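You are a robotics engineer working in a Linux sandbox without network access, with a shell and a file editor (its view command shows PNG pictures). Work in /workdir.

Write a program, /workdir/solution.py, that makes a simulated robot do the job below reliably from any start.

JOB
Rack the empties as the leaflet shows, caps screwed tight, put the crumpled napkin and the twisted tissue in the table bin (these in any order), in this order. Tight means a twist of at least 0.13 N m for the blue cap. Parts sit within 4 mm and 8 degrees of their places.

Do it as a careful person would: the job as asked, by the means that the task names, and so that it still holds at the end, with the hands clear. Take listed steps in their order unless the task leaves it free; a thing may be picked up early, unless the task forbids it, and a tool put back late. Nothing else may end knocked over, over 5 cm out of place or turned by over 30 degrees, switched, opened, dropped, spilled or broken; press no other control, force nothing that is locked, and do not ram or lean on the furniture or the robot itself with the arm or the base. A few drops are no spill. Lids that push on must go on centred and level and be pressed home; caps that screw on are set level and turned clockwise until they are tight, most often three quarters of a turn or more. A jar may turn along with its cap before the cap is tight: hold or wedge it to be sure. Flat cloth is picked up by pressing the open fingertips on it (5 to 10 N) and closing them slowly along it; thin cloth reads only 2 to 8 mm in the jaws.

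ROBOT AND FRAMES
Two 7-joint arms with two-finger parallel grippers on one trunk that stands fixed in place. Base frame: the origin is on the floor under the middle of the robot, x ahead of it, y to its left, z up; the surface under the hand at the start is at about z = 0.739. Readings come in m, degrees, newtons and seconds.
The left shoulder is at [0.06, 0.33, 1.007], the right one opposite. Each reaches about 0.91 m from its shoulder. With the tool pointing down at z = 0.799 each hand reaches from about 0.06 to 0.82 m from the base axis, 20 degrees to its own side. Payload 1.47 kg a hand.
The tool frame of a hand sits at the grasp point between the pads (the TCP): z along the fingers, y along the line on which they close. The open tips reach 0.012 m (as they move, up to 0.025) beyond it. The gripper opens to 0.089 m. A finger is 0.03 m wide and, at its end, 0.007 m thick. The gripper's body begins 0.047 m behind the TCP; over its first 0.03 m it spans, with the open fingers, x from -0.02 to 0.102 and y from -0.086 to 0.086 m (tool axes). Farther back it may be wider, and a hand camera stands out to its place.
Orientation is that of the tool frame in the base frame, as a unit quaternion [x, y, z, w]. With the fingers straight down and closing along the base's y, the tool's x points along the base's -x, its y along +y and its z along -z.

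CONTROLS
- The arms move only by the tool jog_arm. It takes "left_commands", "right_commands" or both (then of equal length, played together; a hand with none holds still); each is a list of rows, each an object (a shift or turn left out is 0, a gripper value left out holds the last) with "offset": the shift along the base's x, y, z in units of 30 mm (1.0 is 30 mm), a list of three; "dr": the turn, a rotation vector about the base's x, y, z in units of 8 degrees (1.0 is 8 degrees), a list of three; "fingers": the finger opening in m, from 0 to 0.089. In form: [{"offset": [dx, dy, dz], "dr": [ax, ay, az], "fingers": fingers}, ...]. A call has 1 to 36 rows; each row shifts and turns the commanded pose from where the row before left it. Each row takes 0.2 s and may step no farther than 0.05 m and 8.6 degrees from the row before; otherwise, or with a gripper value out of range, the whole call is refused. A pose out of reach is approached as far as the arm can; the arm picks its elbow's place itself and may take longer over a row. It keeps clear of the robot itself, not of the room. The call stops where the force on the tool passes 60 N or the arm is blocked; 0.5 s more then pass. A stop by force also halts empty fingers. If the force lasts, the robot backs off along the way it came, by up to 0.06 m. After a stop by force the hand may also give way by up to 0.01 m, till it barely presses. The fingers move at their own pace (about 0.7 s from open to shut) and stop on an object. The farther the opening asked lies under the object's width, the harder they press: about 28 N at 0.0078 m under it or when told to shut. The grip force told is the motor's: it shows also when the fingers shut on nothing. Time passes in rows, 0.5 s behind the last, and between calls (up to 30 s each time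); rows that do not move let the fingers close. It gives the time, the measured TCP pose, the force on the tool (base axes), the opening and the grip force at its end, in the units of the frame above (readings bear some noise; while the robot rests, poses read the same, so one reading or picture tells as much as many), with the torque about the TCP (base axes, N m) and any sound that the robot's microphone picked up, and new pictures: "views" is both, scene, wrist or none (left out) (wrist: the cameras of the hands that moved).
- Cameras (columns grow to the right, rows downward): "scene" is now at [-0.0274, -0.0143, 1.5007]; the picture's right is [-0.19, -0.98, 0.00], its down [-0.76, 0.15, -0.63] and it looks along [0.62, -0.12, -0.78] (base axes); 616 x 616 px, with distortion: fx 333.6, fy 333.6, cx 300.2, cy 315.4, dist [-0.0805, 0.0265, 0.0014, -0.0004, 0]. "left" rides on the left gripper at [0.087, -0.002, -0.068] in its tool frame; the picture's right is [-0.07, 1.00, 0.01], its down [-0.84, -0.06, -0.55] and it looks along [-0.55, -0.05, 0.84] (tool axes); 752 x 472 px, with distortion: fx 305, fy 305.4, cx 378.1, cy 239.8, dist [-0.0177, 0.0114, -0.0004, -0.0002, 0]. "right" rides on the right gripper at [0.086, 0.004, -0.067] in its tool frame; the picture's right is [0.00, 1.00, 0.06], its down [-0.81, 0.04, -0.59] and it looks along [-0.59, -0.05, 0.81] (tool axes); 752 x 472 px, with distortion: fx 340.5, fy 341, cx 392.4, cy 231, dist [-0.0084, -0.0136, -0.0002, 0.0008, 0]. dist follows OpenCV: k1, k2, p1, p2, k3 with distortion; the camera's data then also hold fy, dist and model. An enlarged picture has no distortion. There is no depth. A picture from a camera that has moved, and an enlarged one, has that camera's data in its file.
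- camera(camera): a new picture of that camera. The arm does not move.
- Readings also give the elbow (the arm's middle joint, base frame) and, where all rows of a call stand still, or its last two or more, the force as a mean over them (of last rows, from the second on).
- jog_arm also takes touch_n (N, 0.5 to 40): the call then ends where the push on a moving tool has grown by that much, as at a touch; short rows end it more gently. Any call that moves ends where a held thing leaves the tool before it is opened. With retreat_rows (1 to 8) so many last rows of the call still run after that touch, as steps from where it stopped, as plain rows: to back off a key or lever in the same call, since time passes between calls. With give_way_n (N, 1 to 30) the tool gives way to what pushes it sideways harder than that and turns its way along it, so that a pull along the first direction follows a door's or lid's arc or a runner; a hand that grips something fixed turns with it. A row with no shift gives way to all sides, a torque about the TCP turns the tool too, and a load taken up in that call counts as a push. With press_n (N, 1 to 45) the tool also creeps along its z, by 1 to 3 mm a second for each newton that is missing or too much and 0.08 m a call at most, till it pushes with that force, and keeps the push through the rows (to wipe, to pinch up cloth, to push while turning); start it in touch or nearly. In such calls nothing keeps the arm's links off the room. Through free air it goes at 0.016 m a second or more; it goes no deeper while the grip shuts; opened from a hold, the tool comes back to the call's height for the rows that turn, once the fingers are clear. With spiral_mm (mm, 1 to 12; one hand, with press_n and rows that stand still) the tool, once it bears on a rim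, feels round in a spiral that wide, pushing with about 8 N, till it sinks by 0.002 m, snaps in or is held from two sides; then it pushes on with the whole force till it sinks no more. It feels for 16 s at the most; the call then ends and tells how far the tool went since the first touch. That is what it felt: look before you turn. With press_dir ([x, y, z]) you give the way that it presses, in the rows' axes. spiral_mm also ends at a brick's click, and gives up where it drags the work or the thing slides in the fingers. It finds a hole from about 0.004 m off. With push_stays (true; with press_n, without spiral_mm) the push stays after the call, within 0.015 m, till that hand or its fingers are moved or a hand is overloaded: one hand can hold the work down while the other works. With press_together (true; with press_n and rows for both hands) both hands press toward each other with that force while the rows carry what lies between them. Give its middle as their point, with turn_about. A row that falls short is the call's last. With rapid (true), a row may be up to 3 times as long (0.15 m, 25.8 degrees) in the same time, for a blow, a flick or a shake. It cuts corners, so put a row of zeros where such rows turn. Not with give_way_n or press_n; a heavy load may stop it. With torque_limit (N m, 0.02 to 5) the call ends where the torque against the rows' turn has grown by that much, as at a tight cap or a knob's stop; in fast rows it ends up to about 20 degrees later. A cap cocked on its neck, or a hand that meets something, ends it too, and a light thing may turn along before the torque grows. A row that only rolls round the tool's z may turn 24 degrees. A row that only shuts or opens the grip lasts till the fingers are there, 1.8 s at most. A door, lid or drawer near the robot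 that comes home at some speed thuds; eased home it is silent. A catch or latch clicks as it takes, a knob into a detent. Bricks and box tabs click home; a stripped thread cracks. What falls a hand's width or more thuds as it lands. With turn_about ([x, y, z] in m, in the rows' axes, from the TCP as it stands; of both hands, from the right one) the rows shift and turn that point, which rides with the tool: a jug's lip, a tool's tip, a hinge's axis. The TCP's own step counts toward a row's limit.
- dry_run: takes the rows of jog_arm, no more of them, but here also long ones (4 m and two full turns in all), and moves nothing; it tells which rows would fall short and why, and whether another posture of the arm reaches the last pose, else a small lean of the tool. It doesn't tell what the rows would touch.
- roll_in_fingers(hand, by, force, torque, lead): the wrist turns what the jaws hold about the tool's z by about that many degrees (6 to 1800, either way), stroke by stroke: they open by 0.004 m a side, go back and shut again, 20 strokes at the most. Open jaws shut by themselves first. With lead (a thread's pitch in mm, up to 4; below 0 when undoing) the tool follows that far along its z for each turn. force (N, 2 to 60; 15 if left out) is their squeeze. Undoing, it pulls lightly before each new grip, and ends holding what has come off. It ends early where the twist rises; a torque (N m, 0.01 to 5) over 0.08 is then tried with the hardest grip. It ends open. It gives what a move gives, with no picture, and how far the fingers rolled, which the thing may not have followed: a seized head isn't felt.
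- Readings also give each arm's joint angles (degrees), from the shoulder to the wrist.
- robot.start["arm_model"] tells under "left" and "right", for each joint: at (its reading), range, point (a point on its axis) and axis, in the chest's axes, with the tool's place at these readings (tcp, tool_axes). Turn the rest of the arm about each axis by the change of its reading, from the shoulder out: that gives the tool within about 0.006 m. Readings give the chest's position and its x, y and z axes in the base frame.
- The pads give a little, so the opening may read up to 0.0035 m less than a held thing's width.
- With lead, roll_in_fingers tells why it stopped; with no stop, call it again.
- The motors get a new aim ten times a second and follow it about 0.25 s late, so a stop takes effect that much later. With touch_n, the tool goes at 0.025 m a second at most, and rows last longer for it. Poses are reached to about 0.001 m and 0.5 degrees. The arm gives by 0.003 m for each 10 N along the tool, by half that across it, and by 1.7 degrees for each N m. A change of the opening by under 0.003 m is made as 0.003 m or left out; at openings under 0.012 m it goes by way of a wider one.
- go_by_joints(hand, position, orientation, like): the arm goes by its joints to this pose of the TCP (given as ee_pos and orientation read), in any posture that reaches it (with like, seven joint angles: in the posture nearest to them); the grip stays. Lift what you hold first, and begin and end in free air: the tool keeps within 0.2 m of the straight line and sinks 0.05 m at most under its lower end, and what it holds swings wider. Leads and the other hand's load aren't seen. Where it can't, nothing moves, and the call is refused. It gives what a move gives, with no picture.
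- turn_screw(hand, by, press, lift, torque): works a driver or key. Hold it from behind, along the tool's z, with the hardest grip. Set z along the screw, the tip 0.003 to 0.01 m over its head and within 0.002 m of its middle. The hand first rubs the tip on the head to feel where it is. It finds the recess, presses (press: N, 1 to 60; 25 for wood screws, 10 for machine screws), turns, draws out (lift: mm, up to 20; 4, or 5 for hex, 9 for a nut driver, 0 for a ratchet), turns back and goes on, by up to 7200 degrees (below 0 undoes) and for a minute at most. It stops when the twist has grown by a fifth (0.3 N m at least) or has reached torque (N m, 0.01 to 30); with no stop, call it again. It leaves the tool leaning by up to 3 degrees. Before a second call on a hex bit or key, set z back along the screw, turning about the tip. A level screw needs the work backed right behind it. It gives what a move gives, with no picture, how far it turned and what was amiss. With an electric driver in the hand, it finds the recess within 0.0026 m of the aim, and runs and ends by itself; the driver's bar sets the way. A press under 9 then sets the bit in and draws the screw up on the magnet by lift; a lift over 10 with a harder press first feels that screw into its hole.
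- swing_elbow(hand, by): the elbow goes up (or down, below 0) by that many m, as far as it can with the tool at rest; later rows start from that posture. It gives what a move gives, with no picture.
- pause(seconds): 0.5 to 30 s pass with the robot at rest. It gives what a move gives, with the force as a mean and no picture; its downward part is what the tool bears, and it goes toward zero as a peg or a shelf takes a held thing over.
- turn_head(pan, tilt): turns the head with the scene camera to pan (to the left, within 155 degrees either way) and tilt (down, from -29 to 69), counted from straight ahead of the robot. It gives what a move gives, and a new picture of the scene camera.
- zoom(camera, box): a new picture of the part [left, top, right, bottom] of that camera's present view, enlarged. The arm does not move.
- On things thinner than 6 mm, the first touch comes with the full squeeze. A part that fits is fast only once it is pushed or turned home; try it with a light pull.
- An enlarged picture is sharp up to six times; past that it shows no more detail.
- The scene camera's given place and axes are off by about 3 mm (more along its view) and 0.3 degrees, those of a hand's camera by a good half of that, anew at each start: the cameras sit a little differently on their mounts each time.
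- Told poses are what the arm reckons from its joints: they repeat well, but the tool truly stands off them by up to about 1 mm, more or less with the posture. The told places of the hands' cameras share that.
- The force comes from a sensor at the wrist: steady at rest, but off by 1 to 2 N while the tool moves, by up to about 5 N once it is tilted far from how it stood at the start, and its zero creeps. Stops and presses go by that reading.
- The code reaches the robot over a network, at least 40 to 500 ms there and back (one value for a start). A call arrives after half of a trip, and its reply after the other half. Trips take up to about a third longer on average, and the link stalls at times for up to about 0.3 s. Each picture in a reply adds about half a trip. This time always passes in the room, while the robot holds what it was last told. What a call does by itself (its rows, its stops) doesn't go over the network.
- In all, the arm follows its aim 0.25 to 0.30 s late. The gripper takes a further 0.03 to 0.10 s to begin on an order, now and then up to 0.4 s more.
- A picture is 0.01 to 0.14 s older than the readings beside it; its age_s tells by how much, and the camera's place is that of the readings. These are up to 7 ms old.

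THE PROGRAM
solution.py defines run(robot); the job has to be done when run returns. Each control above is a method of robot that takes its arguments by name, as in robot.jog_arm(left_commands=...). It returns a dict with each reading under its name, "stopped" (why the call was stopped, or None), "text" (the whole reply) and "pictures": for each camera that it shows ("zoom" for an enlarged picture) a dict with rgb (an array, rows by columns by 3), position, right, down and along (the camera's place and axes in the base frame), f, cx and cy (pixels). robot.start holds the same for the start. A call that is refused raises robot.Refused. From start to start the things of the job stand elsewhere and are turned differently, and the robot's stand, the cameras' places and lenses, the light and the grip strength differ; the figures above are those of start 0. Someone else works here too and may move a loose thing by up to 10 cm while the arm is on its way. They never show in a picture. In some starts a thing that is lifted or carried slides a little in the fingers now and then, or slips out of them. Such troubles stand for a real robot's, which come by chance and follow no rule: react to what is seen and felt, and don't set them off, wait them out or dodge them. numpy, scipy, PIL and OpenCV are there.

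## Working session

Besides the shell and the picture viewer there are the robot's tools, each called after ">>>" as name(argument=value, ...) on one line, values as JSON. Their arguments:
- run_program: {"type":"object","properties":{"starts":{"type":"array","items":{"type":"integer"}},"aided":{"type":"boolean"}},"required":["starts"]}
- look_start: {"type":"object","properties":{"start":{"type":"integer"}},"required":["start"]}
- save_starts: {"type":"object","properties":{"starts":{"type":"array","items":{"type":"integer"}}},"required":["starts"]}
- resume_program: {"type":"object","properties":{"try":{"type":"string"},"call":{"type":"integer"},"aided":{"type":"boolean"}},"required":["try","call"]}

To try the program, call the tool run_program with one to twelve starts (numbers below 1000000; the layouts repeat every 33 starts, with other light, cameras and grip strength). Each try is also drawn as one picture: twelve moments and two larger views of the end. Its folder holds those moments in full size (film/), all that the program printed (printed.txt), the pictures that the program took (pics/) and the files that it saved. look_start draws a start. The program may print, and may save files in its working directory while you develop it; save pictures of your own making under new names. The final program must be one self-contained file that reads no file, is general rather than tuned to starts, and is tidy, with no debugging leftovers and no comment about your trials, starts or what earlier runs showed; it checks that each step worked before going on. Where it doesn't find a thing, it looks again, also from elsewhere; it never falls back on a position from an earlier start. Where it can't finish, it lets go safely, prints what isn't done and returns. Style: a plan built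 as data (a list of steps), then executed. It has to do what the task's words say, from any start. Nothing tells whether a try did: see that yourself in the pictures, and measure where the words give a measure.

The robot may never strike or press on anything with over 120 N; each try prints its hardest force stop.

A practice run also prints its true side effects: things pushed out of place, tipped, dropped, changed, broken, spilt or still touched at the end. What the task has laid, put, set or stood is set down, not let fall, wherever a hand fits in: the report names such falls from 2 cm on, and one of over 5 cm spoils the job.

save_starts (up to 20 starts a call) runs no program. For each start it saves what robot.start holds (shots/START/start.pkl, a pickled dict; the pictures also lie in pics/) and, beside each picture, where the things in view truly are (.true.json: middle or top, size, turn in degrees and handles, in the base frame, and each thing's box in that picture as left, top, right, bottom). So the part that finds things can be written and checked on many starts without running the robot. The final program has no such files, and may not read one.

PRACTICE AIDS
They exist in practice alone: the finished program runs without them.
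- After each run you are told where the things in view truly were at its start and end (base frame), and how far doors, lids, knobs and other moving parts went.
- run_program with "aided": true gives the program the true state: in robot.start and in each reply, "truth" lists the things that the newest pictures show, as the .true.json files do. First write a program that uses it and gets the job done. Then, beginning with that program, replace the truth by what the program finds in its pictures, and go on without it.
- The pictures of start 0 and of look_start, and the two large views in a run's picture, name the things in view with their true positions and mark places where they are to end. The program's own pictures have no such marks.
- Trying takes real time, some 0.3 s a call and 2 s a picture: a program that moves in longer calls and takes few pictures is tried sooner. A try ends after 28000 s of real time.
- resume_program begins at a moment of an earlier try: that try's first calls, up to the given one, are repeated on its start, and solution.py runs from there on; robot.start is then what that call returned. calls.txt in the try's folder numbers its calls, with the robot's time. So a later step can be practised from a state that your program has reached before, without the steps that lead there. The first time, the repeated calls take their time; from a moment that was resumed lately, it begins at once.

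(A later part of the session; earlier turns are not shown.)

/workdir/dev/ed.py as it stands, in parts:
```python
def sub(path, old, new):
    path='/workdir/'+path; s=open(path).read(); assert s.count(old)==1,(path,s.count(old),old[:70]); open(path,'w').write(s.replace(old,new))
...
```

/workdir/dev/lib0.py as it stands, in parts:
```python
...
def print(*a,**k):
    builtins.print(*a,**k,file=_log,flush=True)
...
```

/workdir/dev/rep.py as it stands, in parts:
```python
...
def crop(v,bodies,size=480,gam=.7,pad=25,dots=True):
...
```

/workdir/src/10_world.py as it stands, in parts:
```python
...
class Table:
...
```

```bash
cd /workdir; ls; ls dev src; grep -n "def find_table" -A70 src/25_find.py
```

```text
dev
out
pics
runs
shots
solution.py
src
start0
dev:
__pycache__
all.sh
build
close2.sh
core.py
crops.py
data.py
ed.py
exp
fallback_037.py
final_candidate_1.py
flags
grips
grips.py
gx
gy
gz
handgrid.py
hooks.py
last
learn.py
lib0.py
m.py
mkexp
mont.py
objgrid.py
pinches.py
rect.py
rep.py
resid.py
series.py
sits.sh
src_067
stats.py
sum
t_bin.py
t_caddy.py
t_close.py
t_false.py
t_floor.py
t_leaf.py
t_lycan.py
t_lycup.py
t_lying.py
t_mix.py
t_moved.py
t_neck.py
t_over.py
t_paper.py
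t_paper2.py
t_plan.py
t_sits.py
t_slide.py
t_stock.py
t_table.py
t_things.py
t_tip.py
top.py
truths.py
vis.py
wrap.py
wx
wx2

src:
00_head.py
05_steps.py
10_world.py
15_hand.py
20_view.py
25_find.py
27_stock.py
30_plan.py
40_arms.py
50_job.py
24:def find_table(view, z):
25-    """The rectangle on level z that the table's colour fills best."""
26-    ahead = angle_of(view.axes[2])
27-    steps = np.arange(-1.0, 1.0, 0.01)
28-    middle = 0.7 * bearing(ahead) + z * UP
29-
30-    def plan(yaw):
31-        return middle + steps[:, None, None] * bearing(yaw) + steps[None, :, None] * bearing(yaw + 90)
32-
33-    wood = wood_tint(view, plan(ahead)[75:110, 60:140])
34-    gain = (np.abs(view.tint - wood).max(axis=-1) < 0.3 * wood[0]) - 0.3
35-    best = None
36-    for yaw in ahead + np.arange(-40.0, 40.0, 0.5):
37-        where, shown = view.cells(view.project(plan(yaw)))
38-        cells = gain[where] * shown
39-        rows = (75, 120)
40-        for _ in range(3):
41-            *cols, _ = best_run(cells[rows[0]:rows[1]].sum(0))
42-            *rows, total = best_run(cells[:, cols[0]:cols[1]].sum(1))
43-        if best is None or total > best[0]:
44-            best = total, yaw, (np.array([rows, cols]) - 100.5) * 0.01
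45-    _, yaw, ends = best
46-    ends[1, 0] = max(ends[1, 0], ends[1, 1] - Table.WIDTH)
47-    centre = middle + ends[0].mean() * bearing(yaw) + ends[1].mean() * bearing(yaw + 90)
48-    return Table(centre, yaw, (ends[:, 1] - ends[:, 0]) / 2)
49-
50-
51-def find_fixture(views, shape, places, yaws, scales):
52-    """The pale fixture that best matches the pictures, fitted to their edges, and how well it does."""
53-    pale, rest = shape(np.zeros(3), 0.0).patches()
54-    inside = shape(np.zeros(3), np.median(yaws)).point(pale.mean(0))
55-    places = places[np.argsort(-colour_share(views, "pale", places[:, None] + inside))[:1500]]
56-    found = []
57-    for scale in scales:
58-        poses = shape(np.repeat(places, len(yaws), axis=0), np.tile(yaws, len(places)), scale)
59-        best = np.argmax(colour_share(views, "pale", poses.point(pale))
60-                         - colour_share(views, "pale", poses.point(rest)))
61-        fit = snap(lambda f: shape(f[:3], *f[3:]), [*poses.place[best], poses.yaw[best], scale],
62-                   [0.02, 0.02, 0.005, 5, 0.04], views, (0.025, 0.015, 0.008, 0.004))
63-        found.append((edge_share(views, fit, 0.004)[0], fit))
64-    return max(found, key=lambda pair: pair[0])[::-1]
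65-
66-
67-def align_cameras(views, caddy, doubt, reaches):
68-    """Fit the caddy and the cameras' mounts together, and return the caddy."""
69-    cameras = list({id(view.camera): view.camera for view in views}.values())
70-
71-    def build(figures):
72-        for camera, mount in zip(cameras, figures[5:].reshape(-1, 6)):
73-            camera.mount = mount
74-        return Caddy(figures[:3], *figures[3:5])
75-
76-    return snap(build, np.concatenate([caddy.place, [caddy.yaw, caddy.scale], *(c.mount for c in cameras)]),
77-                np.concatenate([doubt, *(c.doubt for c in cameras)]), views, reaches)
78-
79-
80-def disc(radius):
81-    """The middle of a level disc, and six points round it."""
82-    return np.vstack([np.zeros(3), radius * bearing(np.arange(0.0, 360.0, 60.0))])
83-
84-
85-def likeness(views, thing):
86-    """How well the colours of a thing, in one pose or many, agree with the pictures."""
87-    def share(height, points, colour):
88-        return colour_share(views, colour, thing.at(height * thing.scale[0])[..., None, :] + points)
89-
90-    shares = [share(height, disc(radius), colour) for height, radius, colour in thing.patches]
91-    height, _, colour = thing.patches[0]
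92-    around = share(height, disc(thing.profile[1].max() + 0.012)[1:], colour)
93-    return np.maximum(shares[0] - 0.6 * around, 0) * np.mean(np.add(shares, 0.3), axis=0)
94-
```

```bash
cd /workdir; cat dev/t_table.py; grep -n "class Table" -A40 src/*.py; cat dev/build
```

```text
from rep import *
W=[];D=[]
for d in sorted(glob.glob('/workdir/runs/07[01347]*')+glob.glob('/workdir/runs/06[37]*')):
    r=os.path.basename(d); R=recs(r); x=R[sorted(R)[0]]; w0=world(R[sorted(R)[10]]).table
    W.append([y for y in R.values() if y['cam']=='scene'][-1]['camera']['wood'][0]); D.append(w0.half)
    for g in ('1','(.93,1,1.07)','(.85,1,1.15)','(1.15,1,.85)'):
        os.environ['GAIN']=g; t=S.find_table(view(x,cams()['scene']),.739); e=np.array([S.gap(t.point(a,b),w0.point(a,b)) for a in (-1,1) for b in (-1,1)])
        if e.max()>.06: print(r,round(float(W[-1]),2),g,e.round(2),round(t.yaw-w0.yaw,1))
print(np.sort(W).round(2)); print(np.sort(np.array(D)[:,0]))
src/10_world.py:286:class Table:
src/10_world.py-287-    WIDTH = 1.29
src/10_world.py-288-    centre: np.ndarray
src/10_world.py-289-    yaw: float
src/10_world.py-290-    half: np.ndarray
src/10_world.py-291-
src/10_world.py-292-    def point(self, deep, wide):
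src/10_world.py-293-        """The point of the top at these fractions (-1 to 1) away from the robot and to the left."""
src/10_world.py-294-        deep, wide = np.broadcast_arrays(np.asarray(deep, float), np.asarray(wide, float))
src/10_world.py-295-        return (self.centre + deep[..., None] * self.half[0] * bearing(self.yaw)
src/10_world.py-296-                + wide[..., None] * self.half[1] * bearing(self.yaw + 90))
src/10_world.py-297-
src/10_world.py-298-    def grid(self, step):
src/10_world.py-299-        deep, wide = (np.arange(-1, 1, step / half) for half in self.half)
src/10_world.py-300-        return self.point(deep[:, None], wide[None, :])
src/10_world.py-301-
src/10_world.py-302-    def distance(self, points):
src/10_world.py-303-        """How far points lie from the wall that stands at the table's right end."""
src/10_world.py-304-        return (points - self.centre) @ bearing(self.yaw + 90) + self.half[1]
src/10_world.py-305-
src/10_world.py-306-
src/10_world.py-307-@dataclass
src/10_world.py-308-class World:
src/10_world.py-309-    """What is known of the table and all that is on it."""
src/10_world.py-310-    table: Table
src/10_world.py-311-    caddy: Caddy = None
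src/10_world.py-312-    leaflet: Leaflet = None
src/10_world.py-313-    bin: Thing = None
src/10_world.py-314-    loose: list = field(default_factory=list)
src/10_world.py-315-    done: list = field(default_factory=list)        # steps of the plan
src/10_world.py-316-    setbacks: int = 0                               # in the present step
src/10_world.py-317-
src/10_world.py-318-    @property
src/10_world.py-319-    def level(self):
src/10_world.py-320-        return self.table.centre[2]
src/10_world.py-321-
src/10_world.py-322-    def racked(self, step):
src/10_world.py-323-        """The thing of a step as it sits when the step is done."""
src/10_world.py-324-        thing = Thing(KINDS[step.thing], self.caddy.hole(step.hole), UP, np.full(2, self.caddy.scale))
src/10_world.py-325-        if step.thing == "cap":
src/10_world.py-326-            thing.foot = thing.at((KINDS["bottle"].profile[-1][0] - CAP_SEATED) * self.caddy.scale)
#!/bin/bash
# dev/build [final]
cd /workdir; cat src/*.py > solution.py; [ "$1" = final ] || cat dev/wrap.py >> solution.py
python3 -m pyflakes solution.py 2>/dev/null; python3 -m py_compile solution.py && wc -l solution.py; rm -rf __pycache__
```

```bash
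cd /workdir; sed -n 1,23p src/25_find.py; cd dev; time python3 t_table.py
```

```text
# ---------------------------------------------------------------------------------------------
# Finding things in pictures
# ---------------------------------------------------------------------------------------------

FINE = (0.004, 0.002, 0.001)        # how far an edge is sought in the rounds of a fit


def best_run(values):
    """Start, end and sum of the stretch with the largest sum."""
    total = np.concatenate([[0.0], np.cumsum(values)])
    end = int(np.argmax(total - np.minimum.accumulate(total)))
    start = int(np.argmin(total[:end + 1]))
    return start, end, total[end] - total[start]


def wood_tint(view, points):
    """The table's tint, from points of which many lie on it."""
    cells, shown = view.cells(view.project(points))
    tints = view.tint[cells][shown]
    wood = np.median(tints[tints[:, 0] > np.median(tints[:, 0])], axis=0)
    return np.median(tints[np.abs(tints - wood).max(-1) < 0.15], axis=0)


063_start68 0.37 (.85,1,1.15) [0.03 0.03 0.09 0.14] 2.5
067_start68 0.37 (.93,1,1.07) [0.01 0.01 0.04 0.06] 1.0
067_start68 0.37 (.85,1,1.15) [0.03 0.03 0.09 0.14] 2.5
067_start74 0.43 (.85,1,1.15) [0.   0.   0.12 0.12] 0.0
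070_start79 0.55 (.85,1,1.15) [0.01 0.01 0.12 0.1 ] -0.5
070_start80 0.61 (.85,1,1.15) [0.01 0.   0.1  0.1 ] 0.0
071_start104 0.49 (.85,1,1.15) [0.01 0.01 0.1  0.12] 0.5
073_start108 0.48 (.85,1,1.15) [0.01 0.02 0.1  0.08] -1.0
073_start112 0.46 (.85,1,1.15) [0.95 0.   0.95 0.01] 0.5
074_start115 0.48 (.93,1,1.07) [0.01 0.01 0.08 0.1 ] 1.0
074_start115 0.48 (.85,1,1.15) [0.01 0.01 0.12 0.14] 1.0
074_start116 0.57 (.93,1,1.07) [0.   0.   0.09 0.09] 0.0
074_start116 0.57 (.85,1,1.15) [0.03 0.04 0.16 0.22] 3.0
077_start22 0.47 (.93,1,1.07) [0.01 0.01 0.11 0.13] 0.5
077_start22 0.47 (.85,1,1.15) [0.01 0.01 0.25 0.27] 0.5
[0.37 0.37 0.43 0.43 0.43 0.46 0.47 0.47 0.47 0.48 0.48 0.48 0.49 0.49 0.52 0.52 0.52 0.54 0.55 0.55 0.55 0.56 0.56 0.56 0.57 0.57 0.57 0.57 0.58 0.6  0.6  0.6  0.61 0.61 0.62 0.63 0.64 0.64 0.7
 0.7 ]
[0.35  0.35  0.35  0.35  0.35  0.355 0.355 0.355 0.355 0.355 0.355 0.355 0.355 0.355 0.355 0.355 0.36  0.36  0.36  0.36  0.36  0.36  0.36  0.36  0.36  0.36  0.36  0.36  0.36  0.36  0.36  0.36  0.365
 0.365 0.365 0.365 0.365 0.365 0.37  0.37 ]
real	2m1.950s
user	2m1.374s
sys	0m0.538s
```

```bash
cd /workdir; grep -n "wood" src/*.py | head -30; grep -n "tint" src/20_view.py
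```

```text
src/20_view.py:10:    wood: np.ndarray = None
src/20_view.py:94:            off = self.tint - self.camera.wood
src/20_view.py:95:            wood = (np.abs(off).max(-1) < 0.1) & (self.hidden == 0)
src/20_view.py:96:            light = self.log[..., 1] - (np.median(self.log[..., 1][wood]) if wood.sum() > 500 else 4.0)
src/25_find.py:16:def wood_tint(view, points):
src/25_find.py:20:    wood = np.median(tints[tints[:, 0] > np.median(tints[:, 0])], axis=0)
src/25_find.py:21:    return np.median(tints[np.abs(tints - wood).max(-1) < 0.15], axis=0)
src/25_find.py:33:    wood = wood_tint(view, plan(ahead)[75:110, 60:140])
src/25_find.py:34:    gain = (np.abs(view.tint - wood).max(axis=-1) < 0.3 * wood[0]) - 0.3
src/27_stock.py:12:        view.camera.wood = wood_tint(view, table.grid(0.02))
41:    def tint(self):
94:            off = self.tint - self.camera.wood
98:            blue = ramp((self.tint - self.camera.white) @ [-1, 1], 0.05, 0.35) * ~burnt_out
```

```bash
cd /workdir/dev; python3 - <<'E'
from ed import sub
sub('src/25_find.py',"< 0.3 * wood[0]) - 0.3","< max(0.3 * wood[0], 0.15)) - 0.3")
sub('src/25_find.py',"    ends[1, 0] = max(ends[1, 0], ends[1, 1] - Table.WIDTH)\n","    ends[0, 1] = max(ends[0, 1], ends[0, 0] + Table.DEPTH)\n    ends[1, 0] = max(ends[1, 0], ends[1, 1] - Table.WIDTH)\n")
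sub('src/10_world.py',"    WIDTH = 1.29\n","    DEPTH, WIDTH = 0.7, 1.29\n")
E
sed -i "s/for g in ('1',/for g in ('1','(.8,1,1.2)',/" t_table.py; time python3 t_table.py; grep -n "table" /workdir/src/{27,30,40,50}*.py | head -60
```

```text
[0.37 0.37 0.43 0.43 0.43 0.46 0.47 0.47 0.47 0.48 0.48 0.48 0.49 0.49 0.52 0.52 0.52 0.54 0.55 0.55 0.55 0.56 0.56 0.56 0.57 0.57 0.57 0.57 0.58 0.6  0.6  0.6  0.61 0.61 0.62 0.63 0.64 0.64 0.7
 0.7 ]
[0.35  0.35  0.35  0.35  0.35  0.355 0.355 0.355 0.355 0.355 0.355 0.355 0.355 0.355 0.355 0.355 0.36  0.36  0.36  0.36  0.36  0.36  0.36  0.36  0.36  0.36  0.36  0.36  0.36  0.36  0.36  0.36  0.365
 0.365 0.365 0.365 0.365 0.365 0.37  0.37 ]
/workdir/src/27_stock.py:2:# Taking stock of the table
/workdir/src/27_stock.py:10:    table, share = world.table, 0.0
/workdir/src/27_stock.py:12:        view.camera.wood = wood_tint(view, table.grid(0.02))
/workdir/src/27_stock.py:20:        caddy, _ = find_fixture(wholes, Caddy, table.grid(0.01).reshape(-1, 3),
/workdir/src/27_stock.py:21:                                table.yaw + np.arange(-75, 76, 7.5), [1.0])
/workdir/src/27_stock.py:29:    world.caddy, table.centre[2] = caddy, caddy.place[2]
/workdir/src/27_stock.py:37:        world.leaflet, _ = find_fixture(wholes, Leaflet, table.grid(0.015).reshape(-1, 3),
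/workdir/src/27_stock.py:38:                                        table.yaw + np.arange(-30, 31, 5), [0.94, 1.0, 1.06])
/workdir/src/27_stock.py:46:        return find_paper(views, world.table.grid(0.003)[4:-4, 4:-4], 0.003)
/workdir/src/27_stock.py:47:    places = world.table.grid(0.004)[3:-3, 3:-3].reshape(-1, 3)
/workdir/src/30_plan.py:40:def lookout(table, side):
/workdir/src/30_plan.py:41:    """Where a hand waits: high above the table, its camera on its own half of it."""
/workdir/src/30_plan.py:42:    away = table.point(-0.2, 0.45 if side == "left" else -0.45) - SHOULDER[side]
/workdir/src/30_plan.py:52:        self.side, self.table, self.setbacks, self.spare = side, world.table, world.setbacks, spare
/workdir/src/30_plan.py:54:        waiting = lookout(world.table, other)
/workdir/src/30_plan.py:67:        hand, floor = np.concatenate([fingers, rest], axis=1), self.table.centre[2]
/workdir/src/30_plan.py:73:            np.minimum(self.table.distance(hand).min(-1), self.table.distance(forearm).min(-1) - 0.07),
/workdir/src/30_plan.py:89:        return poses[np.argsort(-poses[:, 3], kind="stable")]
/workdir/src/30_plan.py:118:        shoulder, nodes = SHOULDER[self.side], [] if laden else [lookout(self.table, self.side)]
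/workdir/src/30_plan.py:126:                nodes.append([x, y, max(end[2], self.table.centre[2] + height), yaw, tilt])
/workdir/src/30_plan.py:151:            way = best_way(free, np.maximum(self.table.centre[2] + TALLEST - lowest, 0), partial(snag, berth))
/workdir/src/30_plan.py:362:    """Points of the table with room round them, those on the way from an origin to a goal first."""
/workdir/src/30_plan.py:363:    spots = world.table.grid(0.025)[3:-3, 3:-3].reshape(-1, 3)
/workdir/src/50_job.py:6:    """The robot as it looks over the table and moves its arms above it."""
/workdir/src/50_job.py:35:                self.steer(arm, lookout(self.world.table, arm.side))
/workdir/src/50_job.py:47:        """Lift both hands out of the head's view, well above anything that may stand on a table."""
/workdir/src/50_job.py:60:        """Pictures of the table from above, part by part."""
/workdir/src/50_job.py:61:        views, table = [], self.world.table
/workdir/src/50_job.py:64:                poses = Space(self.world, side).viewpoints(table.point(deep, wide), 0.47)
/workdir/src/50_job.py:65:                poses = poses[(poses[:, 2] > table.centre[2] + 0.31) & (np.abs(posture(side, poses)[1]) < 15)]
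/workdir/src/50_job.py:71:        """Look over the table and bring what is known of it up to date; returns the pictures."""
/workdir/src/50_job.py:72:        wholes, views, table = [], self.look_round() if thorough else [], self.world.table
/workdir/src/50_job.py:79:                corners = table.point([-1, -1, 0.6, 0.6], strip * 2)
/workdir/src/50_job.py:85:    def touch_table(self):
/workdir/src/50_job.py:86:        """Find the table's level by a light touch on a free spot."""
/workdir/src/50_job.py:98:                    self.world.table.centre[2] = self.world.caddy.place[2] = spot[2] + above
/workdir/src/50_job.py:100:        raise Setback("the table was not felt where it is seen")
/workdir/src/50_job.py:186:        """Find the table and all that is on it, its exact level, and how the cameras sit."""
/workdir/src/50_job.py:189:            self.world.table = find_table(self.look("scene"), ROUGH_LEVEL)
/workdir/src/50_job.py:193:        self.touch_table()
/workdir/src/50_job.py:240:            print("The paper has left the hand, and is no longer on the table")
/workdir/src/50_job.py:272:            raise Setback("a paper was still on the table")
/workdir/src/50_job.py:277:        """Get a step's thing into a hand that can bring it to its landing, by way of the table if need be."""
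/workdir/src/50_job.py:409:        """Set a load down on a free spot of the table."""
real	2m48.816s
user	2m45.756s
sys	0m0.651s
```

```bash
cd /workdir; awk 'length>120' src/*.py; dev/build final; cp solution.py dev/final_candidate_2.py; grep -n "open(\|truth\|pickle" solution.py | head
```

```text
2230 solution.py
```

>>> run_program(starts=[26,27,28,29,30,31,32])

```text
start 26: the program ran to its end; ended at 747 s after 443 calls; force stops 0; side effects: none; picture: runs/078_start26/film.png
truly, at the start (base frame, m): drained bottle middle [0.726, -0.142, 0.819], turned -117.0 degrees; drained bottle middle [0.55, -0.21, 0.757], turned -154.0 degrees; drained can middle [0.652, -0.165, 0.799], turned -95.0 degrees; used tumbler middle [0.437, 0.106, 0.776], turned 19.0 degrees; used tumbler middle [0.713, -0.239, 0.776], turned -175.0 degrees; paper cup middle [0.481, 0.543, 0.768], turned -150.0 degrees; blue cap middle [0.477, -0.099, 0.738], turned 146.0 degrees; blue cap middle [0.458, -0.044, 0.738], turned 43.0 degrees; crumpled napkin middle [0.374, 0.432, 0.744]; twisted tissue middle [0.428, 0.32, 0.742]; table bin middle [0.622, 0.381, 0.798], turned -136.0 degrees; clearing caddy middle [0.652, 0.072, 0.751], turned -89.0 degrees
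truly, at the end (base frame, m): drained bottle middle [0.698, 0.164, 0.825], turned -127.0 degrees; drained bottle middle [0.699, 0.074, 0.825], turned 134.0 degrees; drained can middle [0.7, -0.018, 0.805], turned -85.0 degrees; used tumbler middle [0.612, 0.163, 0.782], turned 29.0 degrees; used tumbler middle [0.613, 0.072, 0.782], turned -45.0 degrees; paper cup middle [0.615, -0.02, 0.774], turned 140.0 degrees; blue cap middle [0.698, 0.164, 0.909], turned 131.0 degrees; blue cap middle [0.699, 0.074, 0.909], turned -75.0 degrees; crumpled napkin middle [0.612, 0.411, 0.751]; table bin top [0.622, 0.381, 0.737], turned -136.0 degrees; twisted tissue middle [0.617, 0.358, 0.747]
Done: get bearings
Done: free the hemmed in
Done: rack bottle (back left)
Done: rack bottle (back middle)
Done: screw on cap (back left)
Done: screw on cap (back middle)
Done: rack can (back right)
Done: rack glass (front left)
Done: rack glass (front middle)
Done: rack cup (front right)
Done: throw away paper
Done: throw away paper
Done: look it over

start 27: the program ran to its end; ended at 961 s after 520 calls; force stops 0; side effects: none; picture: runs/078_start27/film.png
truly, at the start (base frame, m): drained bottle middle [0.383, -0.228, 0.832], turned 159.0 degrees; drained bottle middle [0.386, -0.473, 0.768], turned 175.0 degrees; drained can middle [0.506, -0.581, 0.812], turned -39.0 degrees; used tumbler middle [0.722, 0.186, 0.787], turned -165.0 degrees; used tumbler middle [0.437, 0.036, 0.787], turned 159.0 degrees; paper cup middle [0.591, -0.461, 0.779], turned -26.0 degrees; blue cap middle [0.432, -0.334, 0.748], turned -82.0 degrees; blue cap middle [0.441, -0.156, 0.748], turned 45.0 degrees; crumpled napkin middle [0.516, 0.183, 0.754]; twisted tissue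 middle [0.517, 0.059, 0.752]; clearing caddy middle [0.583, -0.238, 0.762], turned -101.0 degrees; table bin middle [0.664, -0.022, 0.808], turned -102.0 degrees
truly, at the end (base frame, m): drained bottle middle [0.65, -0.153, 0.838], turned 114.0 degrees; drained bottle middle [0.63, -0.245, 0.838], turned 1.0 degrees; drained can middle [0.612, -0.341, 0.818], turned 11.0 degrees; used tumbler middle [0.543, -0.231, 0.794], turned 145.0 degrees; used tumbler middle [0.562, -0.136, 0.794], turned 149.0 degrees; paper cup middle [0.526, -0.325, 0.785], turned -96.0 degrees; blue cap middle [0.63, -0.245, 0.925], turned -68.0 degrees; blue cap middle [0.65, -0.153, 0.925], turned 40.0 degrees; crumpled napkin middle [0.663, -0.01, 0.777]; twisted tissue middle [0.669, -0.024, 0.759]
Done: get bearings
Done: free the hemmed in
Done: rack bottle (back left)
rack bottle (back middle): the bottle has slipped out of the hand
Done: rack bottle (back middle)
Done: screw on cap (back left)
screw on cap (back middle): the cap is not where it was
Done: screw on cap (back middle)
Done: rack can (back right)
Done: rack glass (front left)
Done: rack glass (front middle)
Done: rack cup (front right)
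Done: throw away paper
Done: throw away paper
Done: look it over

start 28: the program ran to its end; ended at 796 s after 456 calls; force stops 0; side effects: none; picture: runs/078_start28/film.png
truly, at the start (base frame, m): drained bottle middle [0.735, -0.409, 0.822], turned -67.0 degrees; drained bottle middle [0.57, -0.35, 0.765], turned -172.0 degrees; drained can middle [0.644, 0.429, 0.804], turned -85.0 degrees; used tumbler middle [0.657, -0.267, 0.782], turned 172.0 degrees; used tumbler middle [0.466, -0.229, 0.782], turned 177.0 degrees; paper cup middle [0.467, 0.159, 0.775], turned -175.0 degrees; blue cap middle [0.747, -0.147, 0.748], turned -6.0 degrees; blue cap middle [0.471, -0.133, 0.748], turned 73.0 degrees; crumpled napkin middle [0.394, 0.349, 0.755]; twisted tissue middle [0.443, 0.235, 0.753]; table bin middle [0.596, 0.259, 0.808], turned -102.0 degrees; clearing caddy middle [0.573, -0.041, 0.76], turned -65.0 degrees
truly, at the end (base frame, m): drained bottle middle [0.575, 0.055, 0.827], turned -44.0 degrees; drained bottle middle [0.611, -0.021, 0.827], turned -92.0 degrees; drained can middle [0.647, -0.099, 0.81], turned -135.0 degrees; used tumbler middle [0.541, -0.056, 0.788], turned 134.0 degrees; used tumbler middle [0.506, 0.02, 0.788], turned -163.0 degrees; paper cup middle [0.578, -0.132, 0.781], turned -174.0 degrees; blue cap middle [0.611, -0.021, 0.904], turned -70.0 degrees; blue cap middle [0.575, 0.055, 0.904], turned -9.0 degrees; crumpled napkin middle [0.585, 0.27, 0.777]; twisted tissue middle [0.599, 0.25, 0.76]
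Done: get bearings
Done: free the hemmed in
Done: rack bottle (back left)
Done: rack bottle (back middle)
Done: screw on cap (back left)
Done: screw on cap (back middle)
Done: rack can (back right)
Done: rack glass (front left)
Done: rack glass (front middle)
Done: rack cup (front right)
Done: throw away paper
Done: throw away paper
Done: look it over

start 29: the program ran to its end; ended at 845 s after 517 calls; force stops 0; side effects: none; picture: runs/078_start29/film.png
truly, at the start (base frame, m): drained bottle middle [0.707, -0.256, 0.826], turned 40.0 degrees; drained bottle middle [0.614, -0.374, 0.762], turned 178.0 degrees; drained can middle [0.518, -0.185, 0.806], turned -102.0 degrees; used tumbler middle [0.693, 0.358, 0.782], turned -23.0 degrees; used tumbler middle [0.498, 0.085, 0.782], turned 40.0 degrees; paper cup middle [0.766, -0.397, 0.774], turned -100.0 degrees; blue cap middle [0.521, -0.325, 0.744], turned -8.0 degrees; blue cap middle [0.55, -0.029, 0.744], turned -165.0 degrees; crumpled napkin middle [0.492, 0.327, 0.749]; twisted tissue middle [0.532, 0.21, 0.747]; clearing caddy middle [0.689, -0.052, 0.757], turned -82.0 degrees; table bin middle [0.724, 0.207, 0.806], turned -91.0 degrees
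truly, at the end (base frame, m): drained bottle middle [0.724, 0.05, 0.832], turned 15.0 degrees; drained bottle middle [0.736, -0.043, 0.832], turned 48.0 degrees; drained can middle [0.748, -0.138, 0.812], turned -92.0 degrees; used tumbler middle [0.651, -0.057, 0.788], turned -41.0 degrees; used tumbler middle [0.637, 0.038, 0.788], turned 50.0 degrees; paper cup middle [0.662, -0.149, 0.78], turned -131.0 degrees; blue cap middle [0.724, 0.05, 0.918], turned -107.0 degrees; blue cap middle [0.736, -0.043, 0.918], turned 48.0 degrees; crumpled napkin middle [0.724, 0.217, 0.757]; table bin top [0.724, 0.207, 0.742], turned -91.0 degrees; twisted tissue middle [0.722, 0.174, 0.753]
Done: get bearings
Done: free the hemmed in
Done: rack bottle (back left)
Done: rack bottle (back middle)
Done: screw on cap (back left)
Done: screw on cap (back middle)
Done: rack can (back right)
Done: rack glass (front left)
Done: rack glass (front middle)
Done: rack cup (front right)
Done: throw away paper
Done: throw away paper
Done: look it over

start 30: the program ran to its end; ended at 952 s after 540 calls; force stops 0; side effects: none; picture: runs/078_start30/film.png
truly, at the start (base frame, m): drained bottle middle [0.651, -0.172, 0.817], turned -167.0 degrees; drained bottle middle [0.578, -0.249, 0.757], turned -168.0 degrees; drained can middle [0.833, -0.219, 0.798], turned -78.0 degrees; used tumbler middle [0.413, 0.482, 0.775], turned 91.0 degrees; used tumbler middle [0.666, -0.447, 0.775], turned -81.0 degrees; paper cup middle [0.464, 0.142, 0.767], turned 12.0 degrees; blue cap middle [0.727, -0.194, 0.739], turned 62.0 degrees; blue cap middle [0.552, -0.104, 0.739], turned -24.0 degrees; crumpled napkin middle [0.423, 0.381, 0.744]; twisted tissue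 middle [0.477, 0.269, 0.742]; table bin middle [0.676, 0.313, 0.799], turned -114.0 degrees; clearing caddy middle [0.662, 0.041, 0.751], turned -76.0 degrees
truly, at the end (base frame, m): drained bottle middle [0.686, 0.141, 0.823], turned 165.0 degrees; drained bottle middle [0.705, 0.053, 0.823], turned 31.0 degrees; drained can middle [0.727, -0.037, 0.804], turned -48.0 degrees; used tumbler middle [0.605, 0.12, 0.781], turned 0.0 degrees; used tumbler middle [0.624, 0.032, 0.781], turned -101.0 degrees; paper cup middle [0.647, -0.056, 0.773], turned 2.0 degrees; blue cap middle [0.705, 0.053, 0.905], turned 136.0 degrees; blue cap middle [0.686, 0.141, 0.905], turned 127.0 degrees; crumpled napkin middle [0.656, 0.294, 0.753]; table bin top [0.676, 0.313, 0.737], turned -114.0 degrees; twisted tissue middle [0.678, 0.317, 0.757]
Done: get bearings
Done: free the hemmed in
Done: rack bottle (back left)
Done: rack bottle (back middle)
Done: screw on cap (back left)
Done: screw on cap (back middle)
Done: rack can (back right)
rack glass (front left): the glass is not where it was
Done: rack glass (front left)
Done: rack glass (front middle)
Done: rack cup (front right)
Done: throw away paper
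Done: throw away paper
Done: look it over

start 31: the program ran to its end; ended at 966 s after 542 calls; force stops 0; side effects: none; picture: runs/078_start31/film.png
truly, at the start (base frame, m): drained bottle middle [0.878, -0.254, 0.832], turned -101.0 degrees; drained bottle middle [0.607, -0.24, 0.768], turned 178.0 degrees; drained can middle [0.619, 0.493, 0.812], turned 164.0 degrees; used tumbler middle [0.723, -0.212, 0.787], turned 114.0 degrees; used tumbler middle [0.693, -0.387, 0.787], turned 56.0 degrees; paper cup middle [0.518, 0.064, 0.779], turned -111.0 degrees; blue cap middle [0.439, 0.373, 0.749], turned 166.0 degrees; blue cap middle [0.706, -0.137, 0.749], turned 56.0 degrees; crumpled napkin middle [0.473, 0.442, 0.754]; twisted tissue middle [0.515, 0.325, 0.752]; table bin middle [0.691, 0.297, 0.802], turned -97.0 degrees
truly, at the end (base frame, m): drained bottle middle [0.765, 0.146, 0.838], turned -129.0 degrees; drained bottle middle [0.758, 0.051, 0.838], turned -81.0 degrees; drained can middle [0.751, -0.046, 0.818], turned 124.0 degrees; used tumbler middle [0.678, 0.151, 0.794], turned 144.0 degrees; used tumbler middle [0.672, 0.057, 0.794], turned 125.0 degrees; paper cup middle [0.663, -0.038, 0.785], turned -129.0 degrees; blue cap middle [0.765, 0.146, 0.924], turned 11.0 degrees; blue cap middle [0.758, 0.051, 0.924], turned -27.0 degrees; crumpled napkin middle [0.692, 0.323, 0.76]; table bin top [0.691, 0.297, 0.747], turned -97.0 degrees; twisted tissue middle [0.699, 0.275, 0.757]
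Done: get bearings
Done: free the hemmed in
Done: rack bottle (back left)
Done: rack bottle (back middle)
Done: screw on cap (back left)
Done: screw on cap (back middle)
Done: rack can (back right)
Done: rack glass (front left)
rack glass (front middle): the glass is not where it was
Done: rack glass (front middle)
Done: rack cup (front right)
Done: throw away paper
Done: throw away paper
Done: look it over

start 32: the program ran to its end; ended at 881 s after 500 calls; force stops 0; side effects: none; picture: runs/078_start32/film.png
truly, at the start (base frame, m): drained bottle middle [0.462, -0.19, 0.83], turned 7.0 degrees; drained bottle middle [0.505, -0.376, 0.767], turned 179.0 degrees; drained can middle [0.678, -0.357, 0.81], turned -24.0 degrees; used tumbler middle [0.699, 0.426, 0.786], turned 24.0 degrees; used tumbler middle [0.822, -0.124, 0.786], turned 152.0 degrees; paper cup middle [0.531, 0.134, 0.778], turned -34.0 degrees; blue cap middle [0.611, -0.249, 0.748], turned 103.0 degrees; blue cap middle [0.469, 0.016, 0.748], turned -140.0 degrees; crumpled napkin middle [0.55, 0.349, 0.753]; twisted tissue middle [0.566, 0.226, 0.751]; table bin middle [0.741, 0.281, 0.8], turned -180.0 degrees
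truly, at the end (base frame, m): drained bottle middle [0.732, 0.051, 0.837], turned -9.0 degrees; drained bottle middle [0.703, -0.039, 0.837], turned -163.0 degrees; drained can middle [0.676, -0.131, 0.817], turned -4.0 degrees; used tumbler middle [0.649, 0.076, 0.793], turned -36.0 degrees; used tumbler middle [0.621, -0.015, 0.793], turned 152.0 degrees; paper cup middle [0.592, -0.106, 0.784], turned -73.0 degrees; blue cap middle [0.732, 0.051, 0.923], turned -1.0 degrees; blue cap middle [0.703, -0.039, 0.923], turned 84.0 degrees; crumpled napkin middle [0.724, 0.258, 0.758]; table bin top [0.741, 0.281, 0.746], turned -180.0 degrees; twisted tissue middle [0.742, 0.302, 0.756]
Done: get bearings
Done: free the hemmed in
Done: rack bottle (back left)
Done: rack bottle (back middle)
Done: screw on cap (back left)
Done: screw on cap (back middle)
Done: rack can (back right)
Done: rack glass (front left)
Done: rack glass (front middle)
Done: rack cup (front right)
Done: throw away paper
Done: throw away paper
Done: look it over
```

View /workdir/runs/078_start27/film.png

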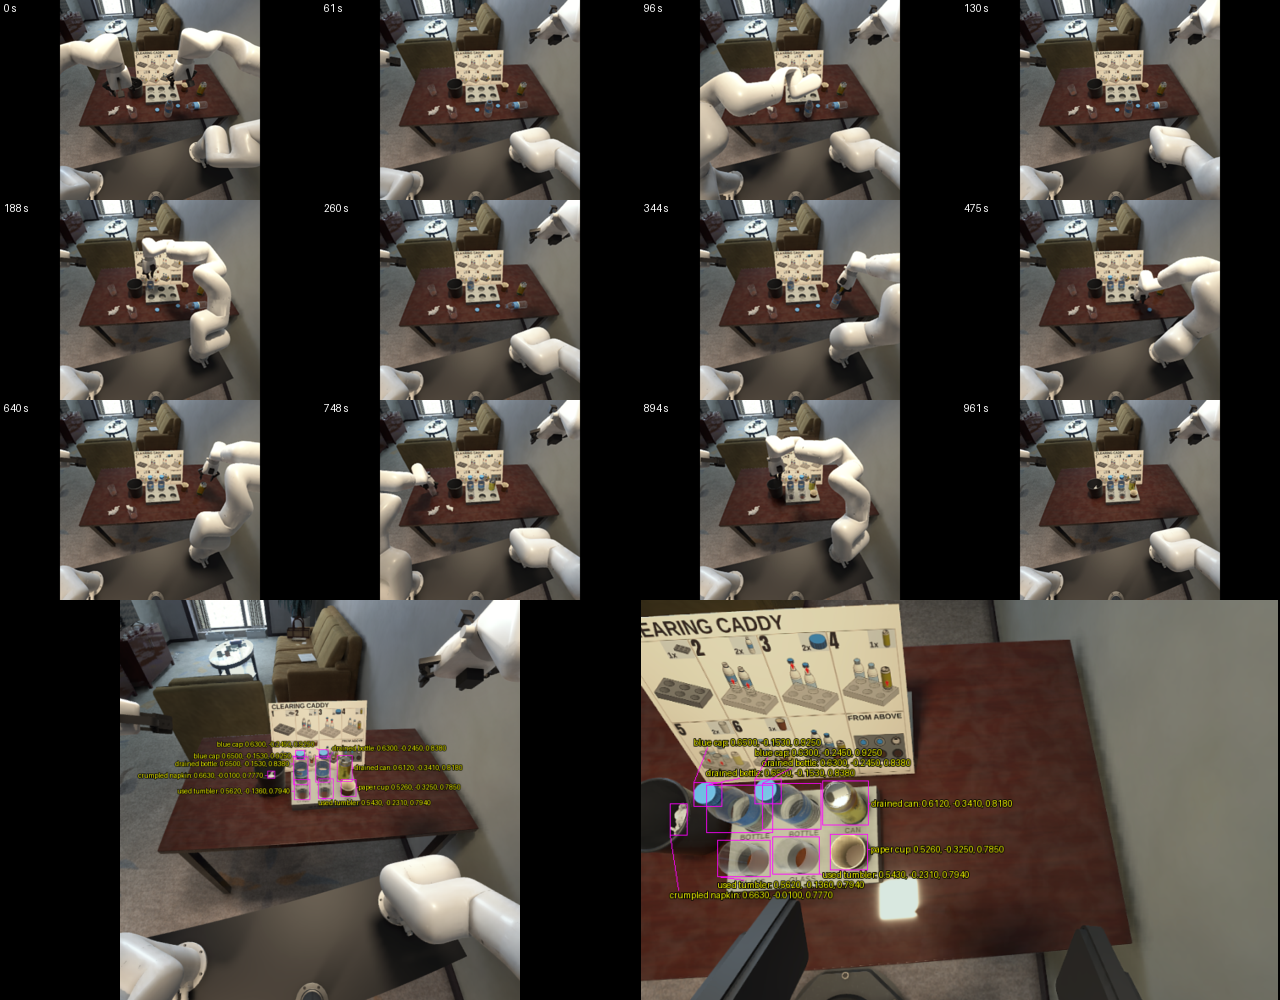

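```bash
cd /workdir/runs; ls 078_start27 078_start27/film; head -c 1500 078_start27/calls.txt; echo; grep -n "torque" 078_start27/calls.txt | cut -c1-260 | head -20
```

```text
078_start27:
calls.txt
film
film.png
pics
printed.txt
solution.py

078_start27/film:
00_0s.png
01_61s.png
02_96s.png
03_130s.png
04_188s.png
05_260s.png
06_344s.png
07_475s.png
08_640s.png
09_748s.png
10_894s.png
11_961s.png
1 1.1 s jog_arm
2 7.1 s jog_arm
3 9.3 s jog_arm
4 10.8 s jog_arm
5 16.8 s jog_arm
6 19.0 s jog_arm
7 19.2 s camera
8 22.4 s jog_arm
9 23.7 s swing_elbow
10 25.4 s jog_arm
11 25.7 s camera
12 26.2 s zoom
13 26.6 s zoom
14 27.1 s zoom
15 27.6 s camera
16 28.0 s zoom
17 28.5 s camera
18 28.9 s zoom
19 61.1 s jog_arm
20 63.2 s jog_arm
21 65.0 s jog_arm
22 67.0 s jog_arm
23 68.8 s jog_arm
24 73.2 s jog_arm
25 77.4 s jog_arm
26 79.0 s jog_arm
27 81.0 s jog_arm
28 83.0 s jog_arm
29 84.9 s jog_arm
30 87.0 s jog_arm
31 87.2 s camera
32 90.0 s jog_arm
33 90.3 s camera
34 93.0 s jog_arm
35 94.4 s swing_elbow
36 94.7 s camera
37 96.2 s jog_arm
38 98.4 s jog_arm
39 100.5 s jog_arm
40 101.9 s swing_elbow
41 103.9 s jog_arm
42 105.1 s swing_elbow
43 107.1 s jog_arm
44 108.9 s jog_arm
45 110.8 s jog_arm
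46 111.1 s camera
47 113.7 s jog_arm
48 116.0 s jog_arm
49 116.3 s camera
50 118.8 s jog_arm
51 121.0 s jog_arm
52 121.3 s camera
53 123.9 s jog_arm
54 126.2 s jog_arm
55 128.4 s jog_arm
56 128.6 s camera
57 129.1 s zoom
58 130.4 s camera
59 130.8 s zoom
60 131.3 s zoom
61 131.7 s zoom
62 132.2 s camera
63 132.6 s zoom
64 133.1 s camera
65 133.6 s zoom
66 140.5 s jog_arm
67 142.4 s jog_arm
68 144.2 s jog_arm
69 146.0 s jog_arm
70 147.1 s swing_elbow
71 147.4 s camera
72 148.8 s jog_arm
73 151.6 s jog_arm
74 151.9 s camera
75 153.9 s jog_arm
76 155.2 s pause
77 156.8 s jog_arm
78 158.4 s jog_arm
79 159.7 s pause
80 161.0 s pause
81 162.4 s jog_arm
82 163.8 s jog_arm
83 165.1 s pause
84 166.4 s
```

```bash
cd /workdir; cat > dev/ends.py <<'E'
import sys,glob
from PIL import Image
ds=sorted(glob.glob('/workdir/runs/%s*'%sys.argv[1]))
W=Image.new('RGB',(640*3,400*((len(ds)+2)//3)))
for i,d in enumerate(ds):
    im=Image.open(d+'/film.png'); W.paste(im.crop((640,600,1280,1000)),(640*(i%3),400*(i//3)))
W.save('/workdir/out/ends.png'); print(ds)
E
python3 dev/ends.py 078
```

```text
['/workdir/runs/078_start26', '/workdir/runs/078_start27', '/workdir/runs/078_start28', '/workdir/runs/078_start29', '/workdir/runs/078_start30', '/workdir/runs/078_start31', '/workdir/runs/078_start32']
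```

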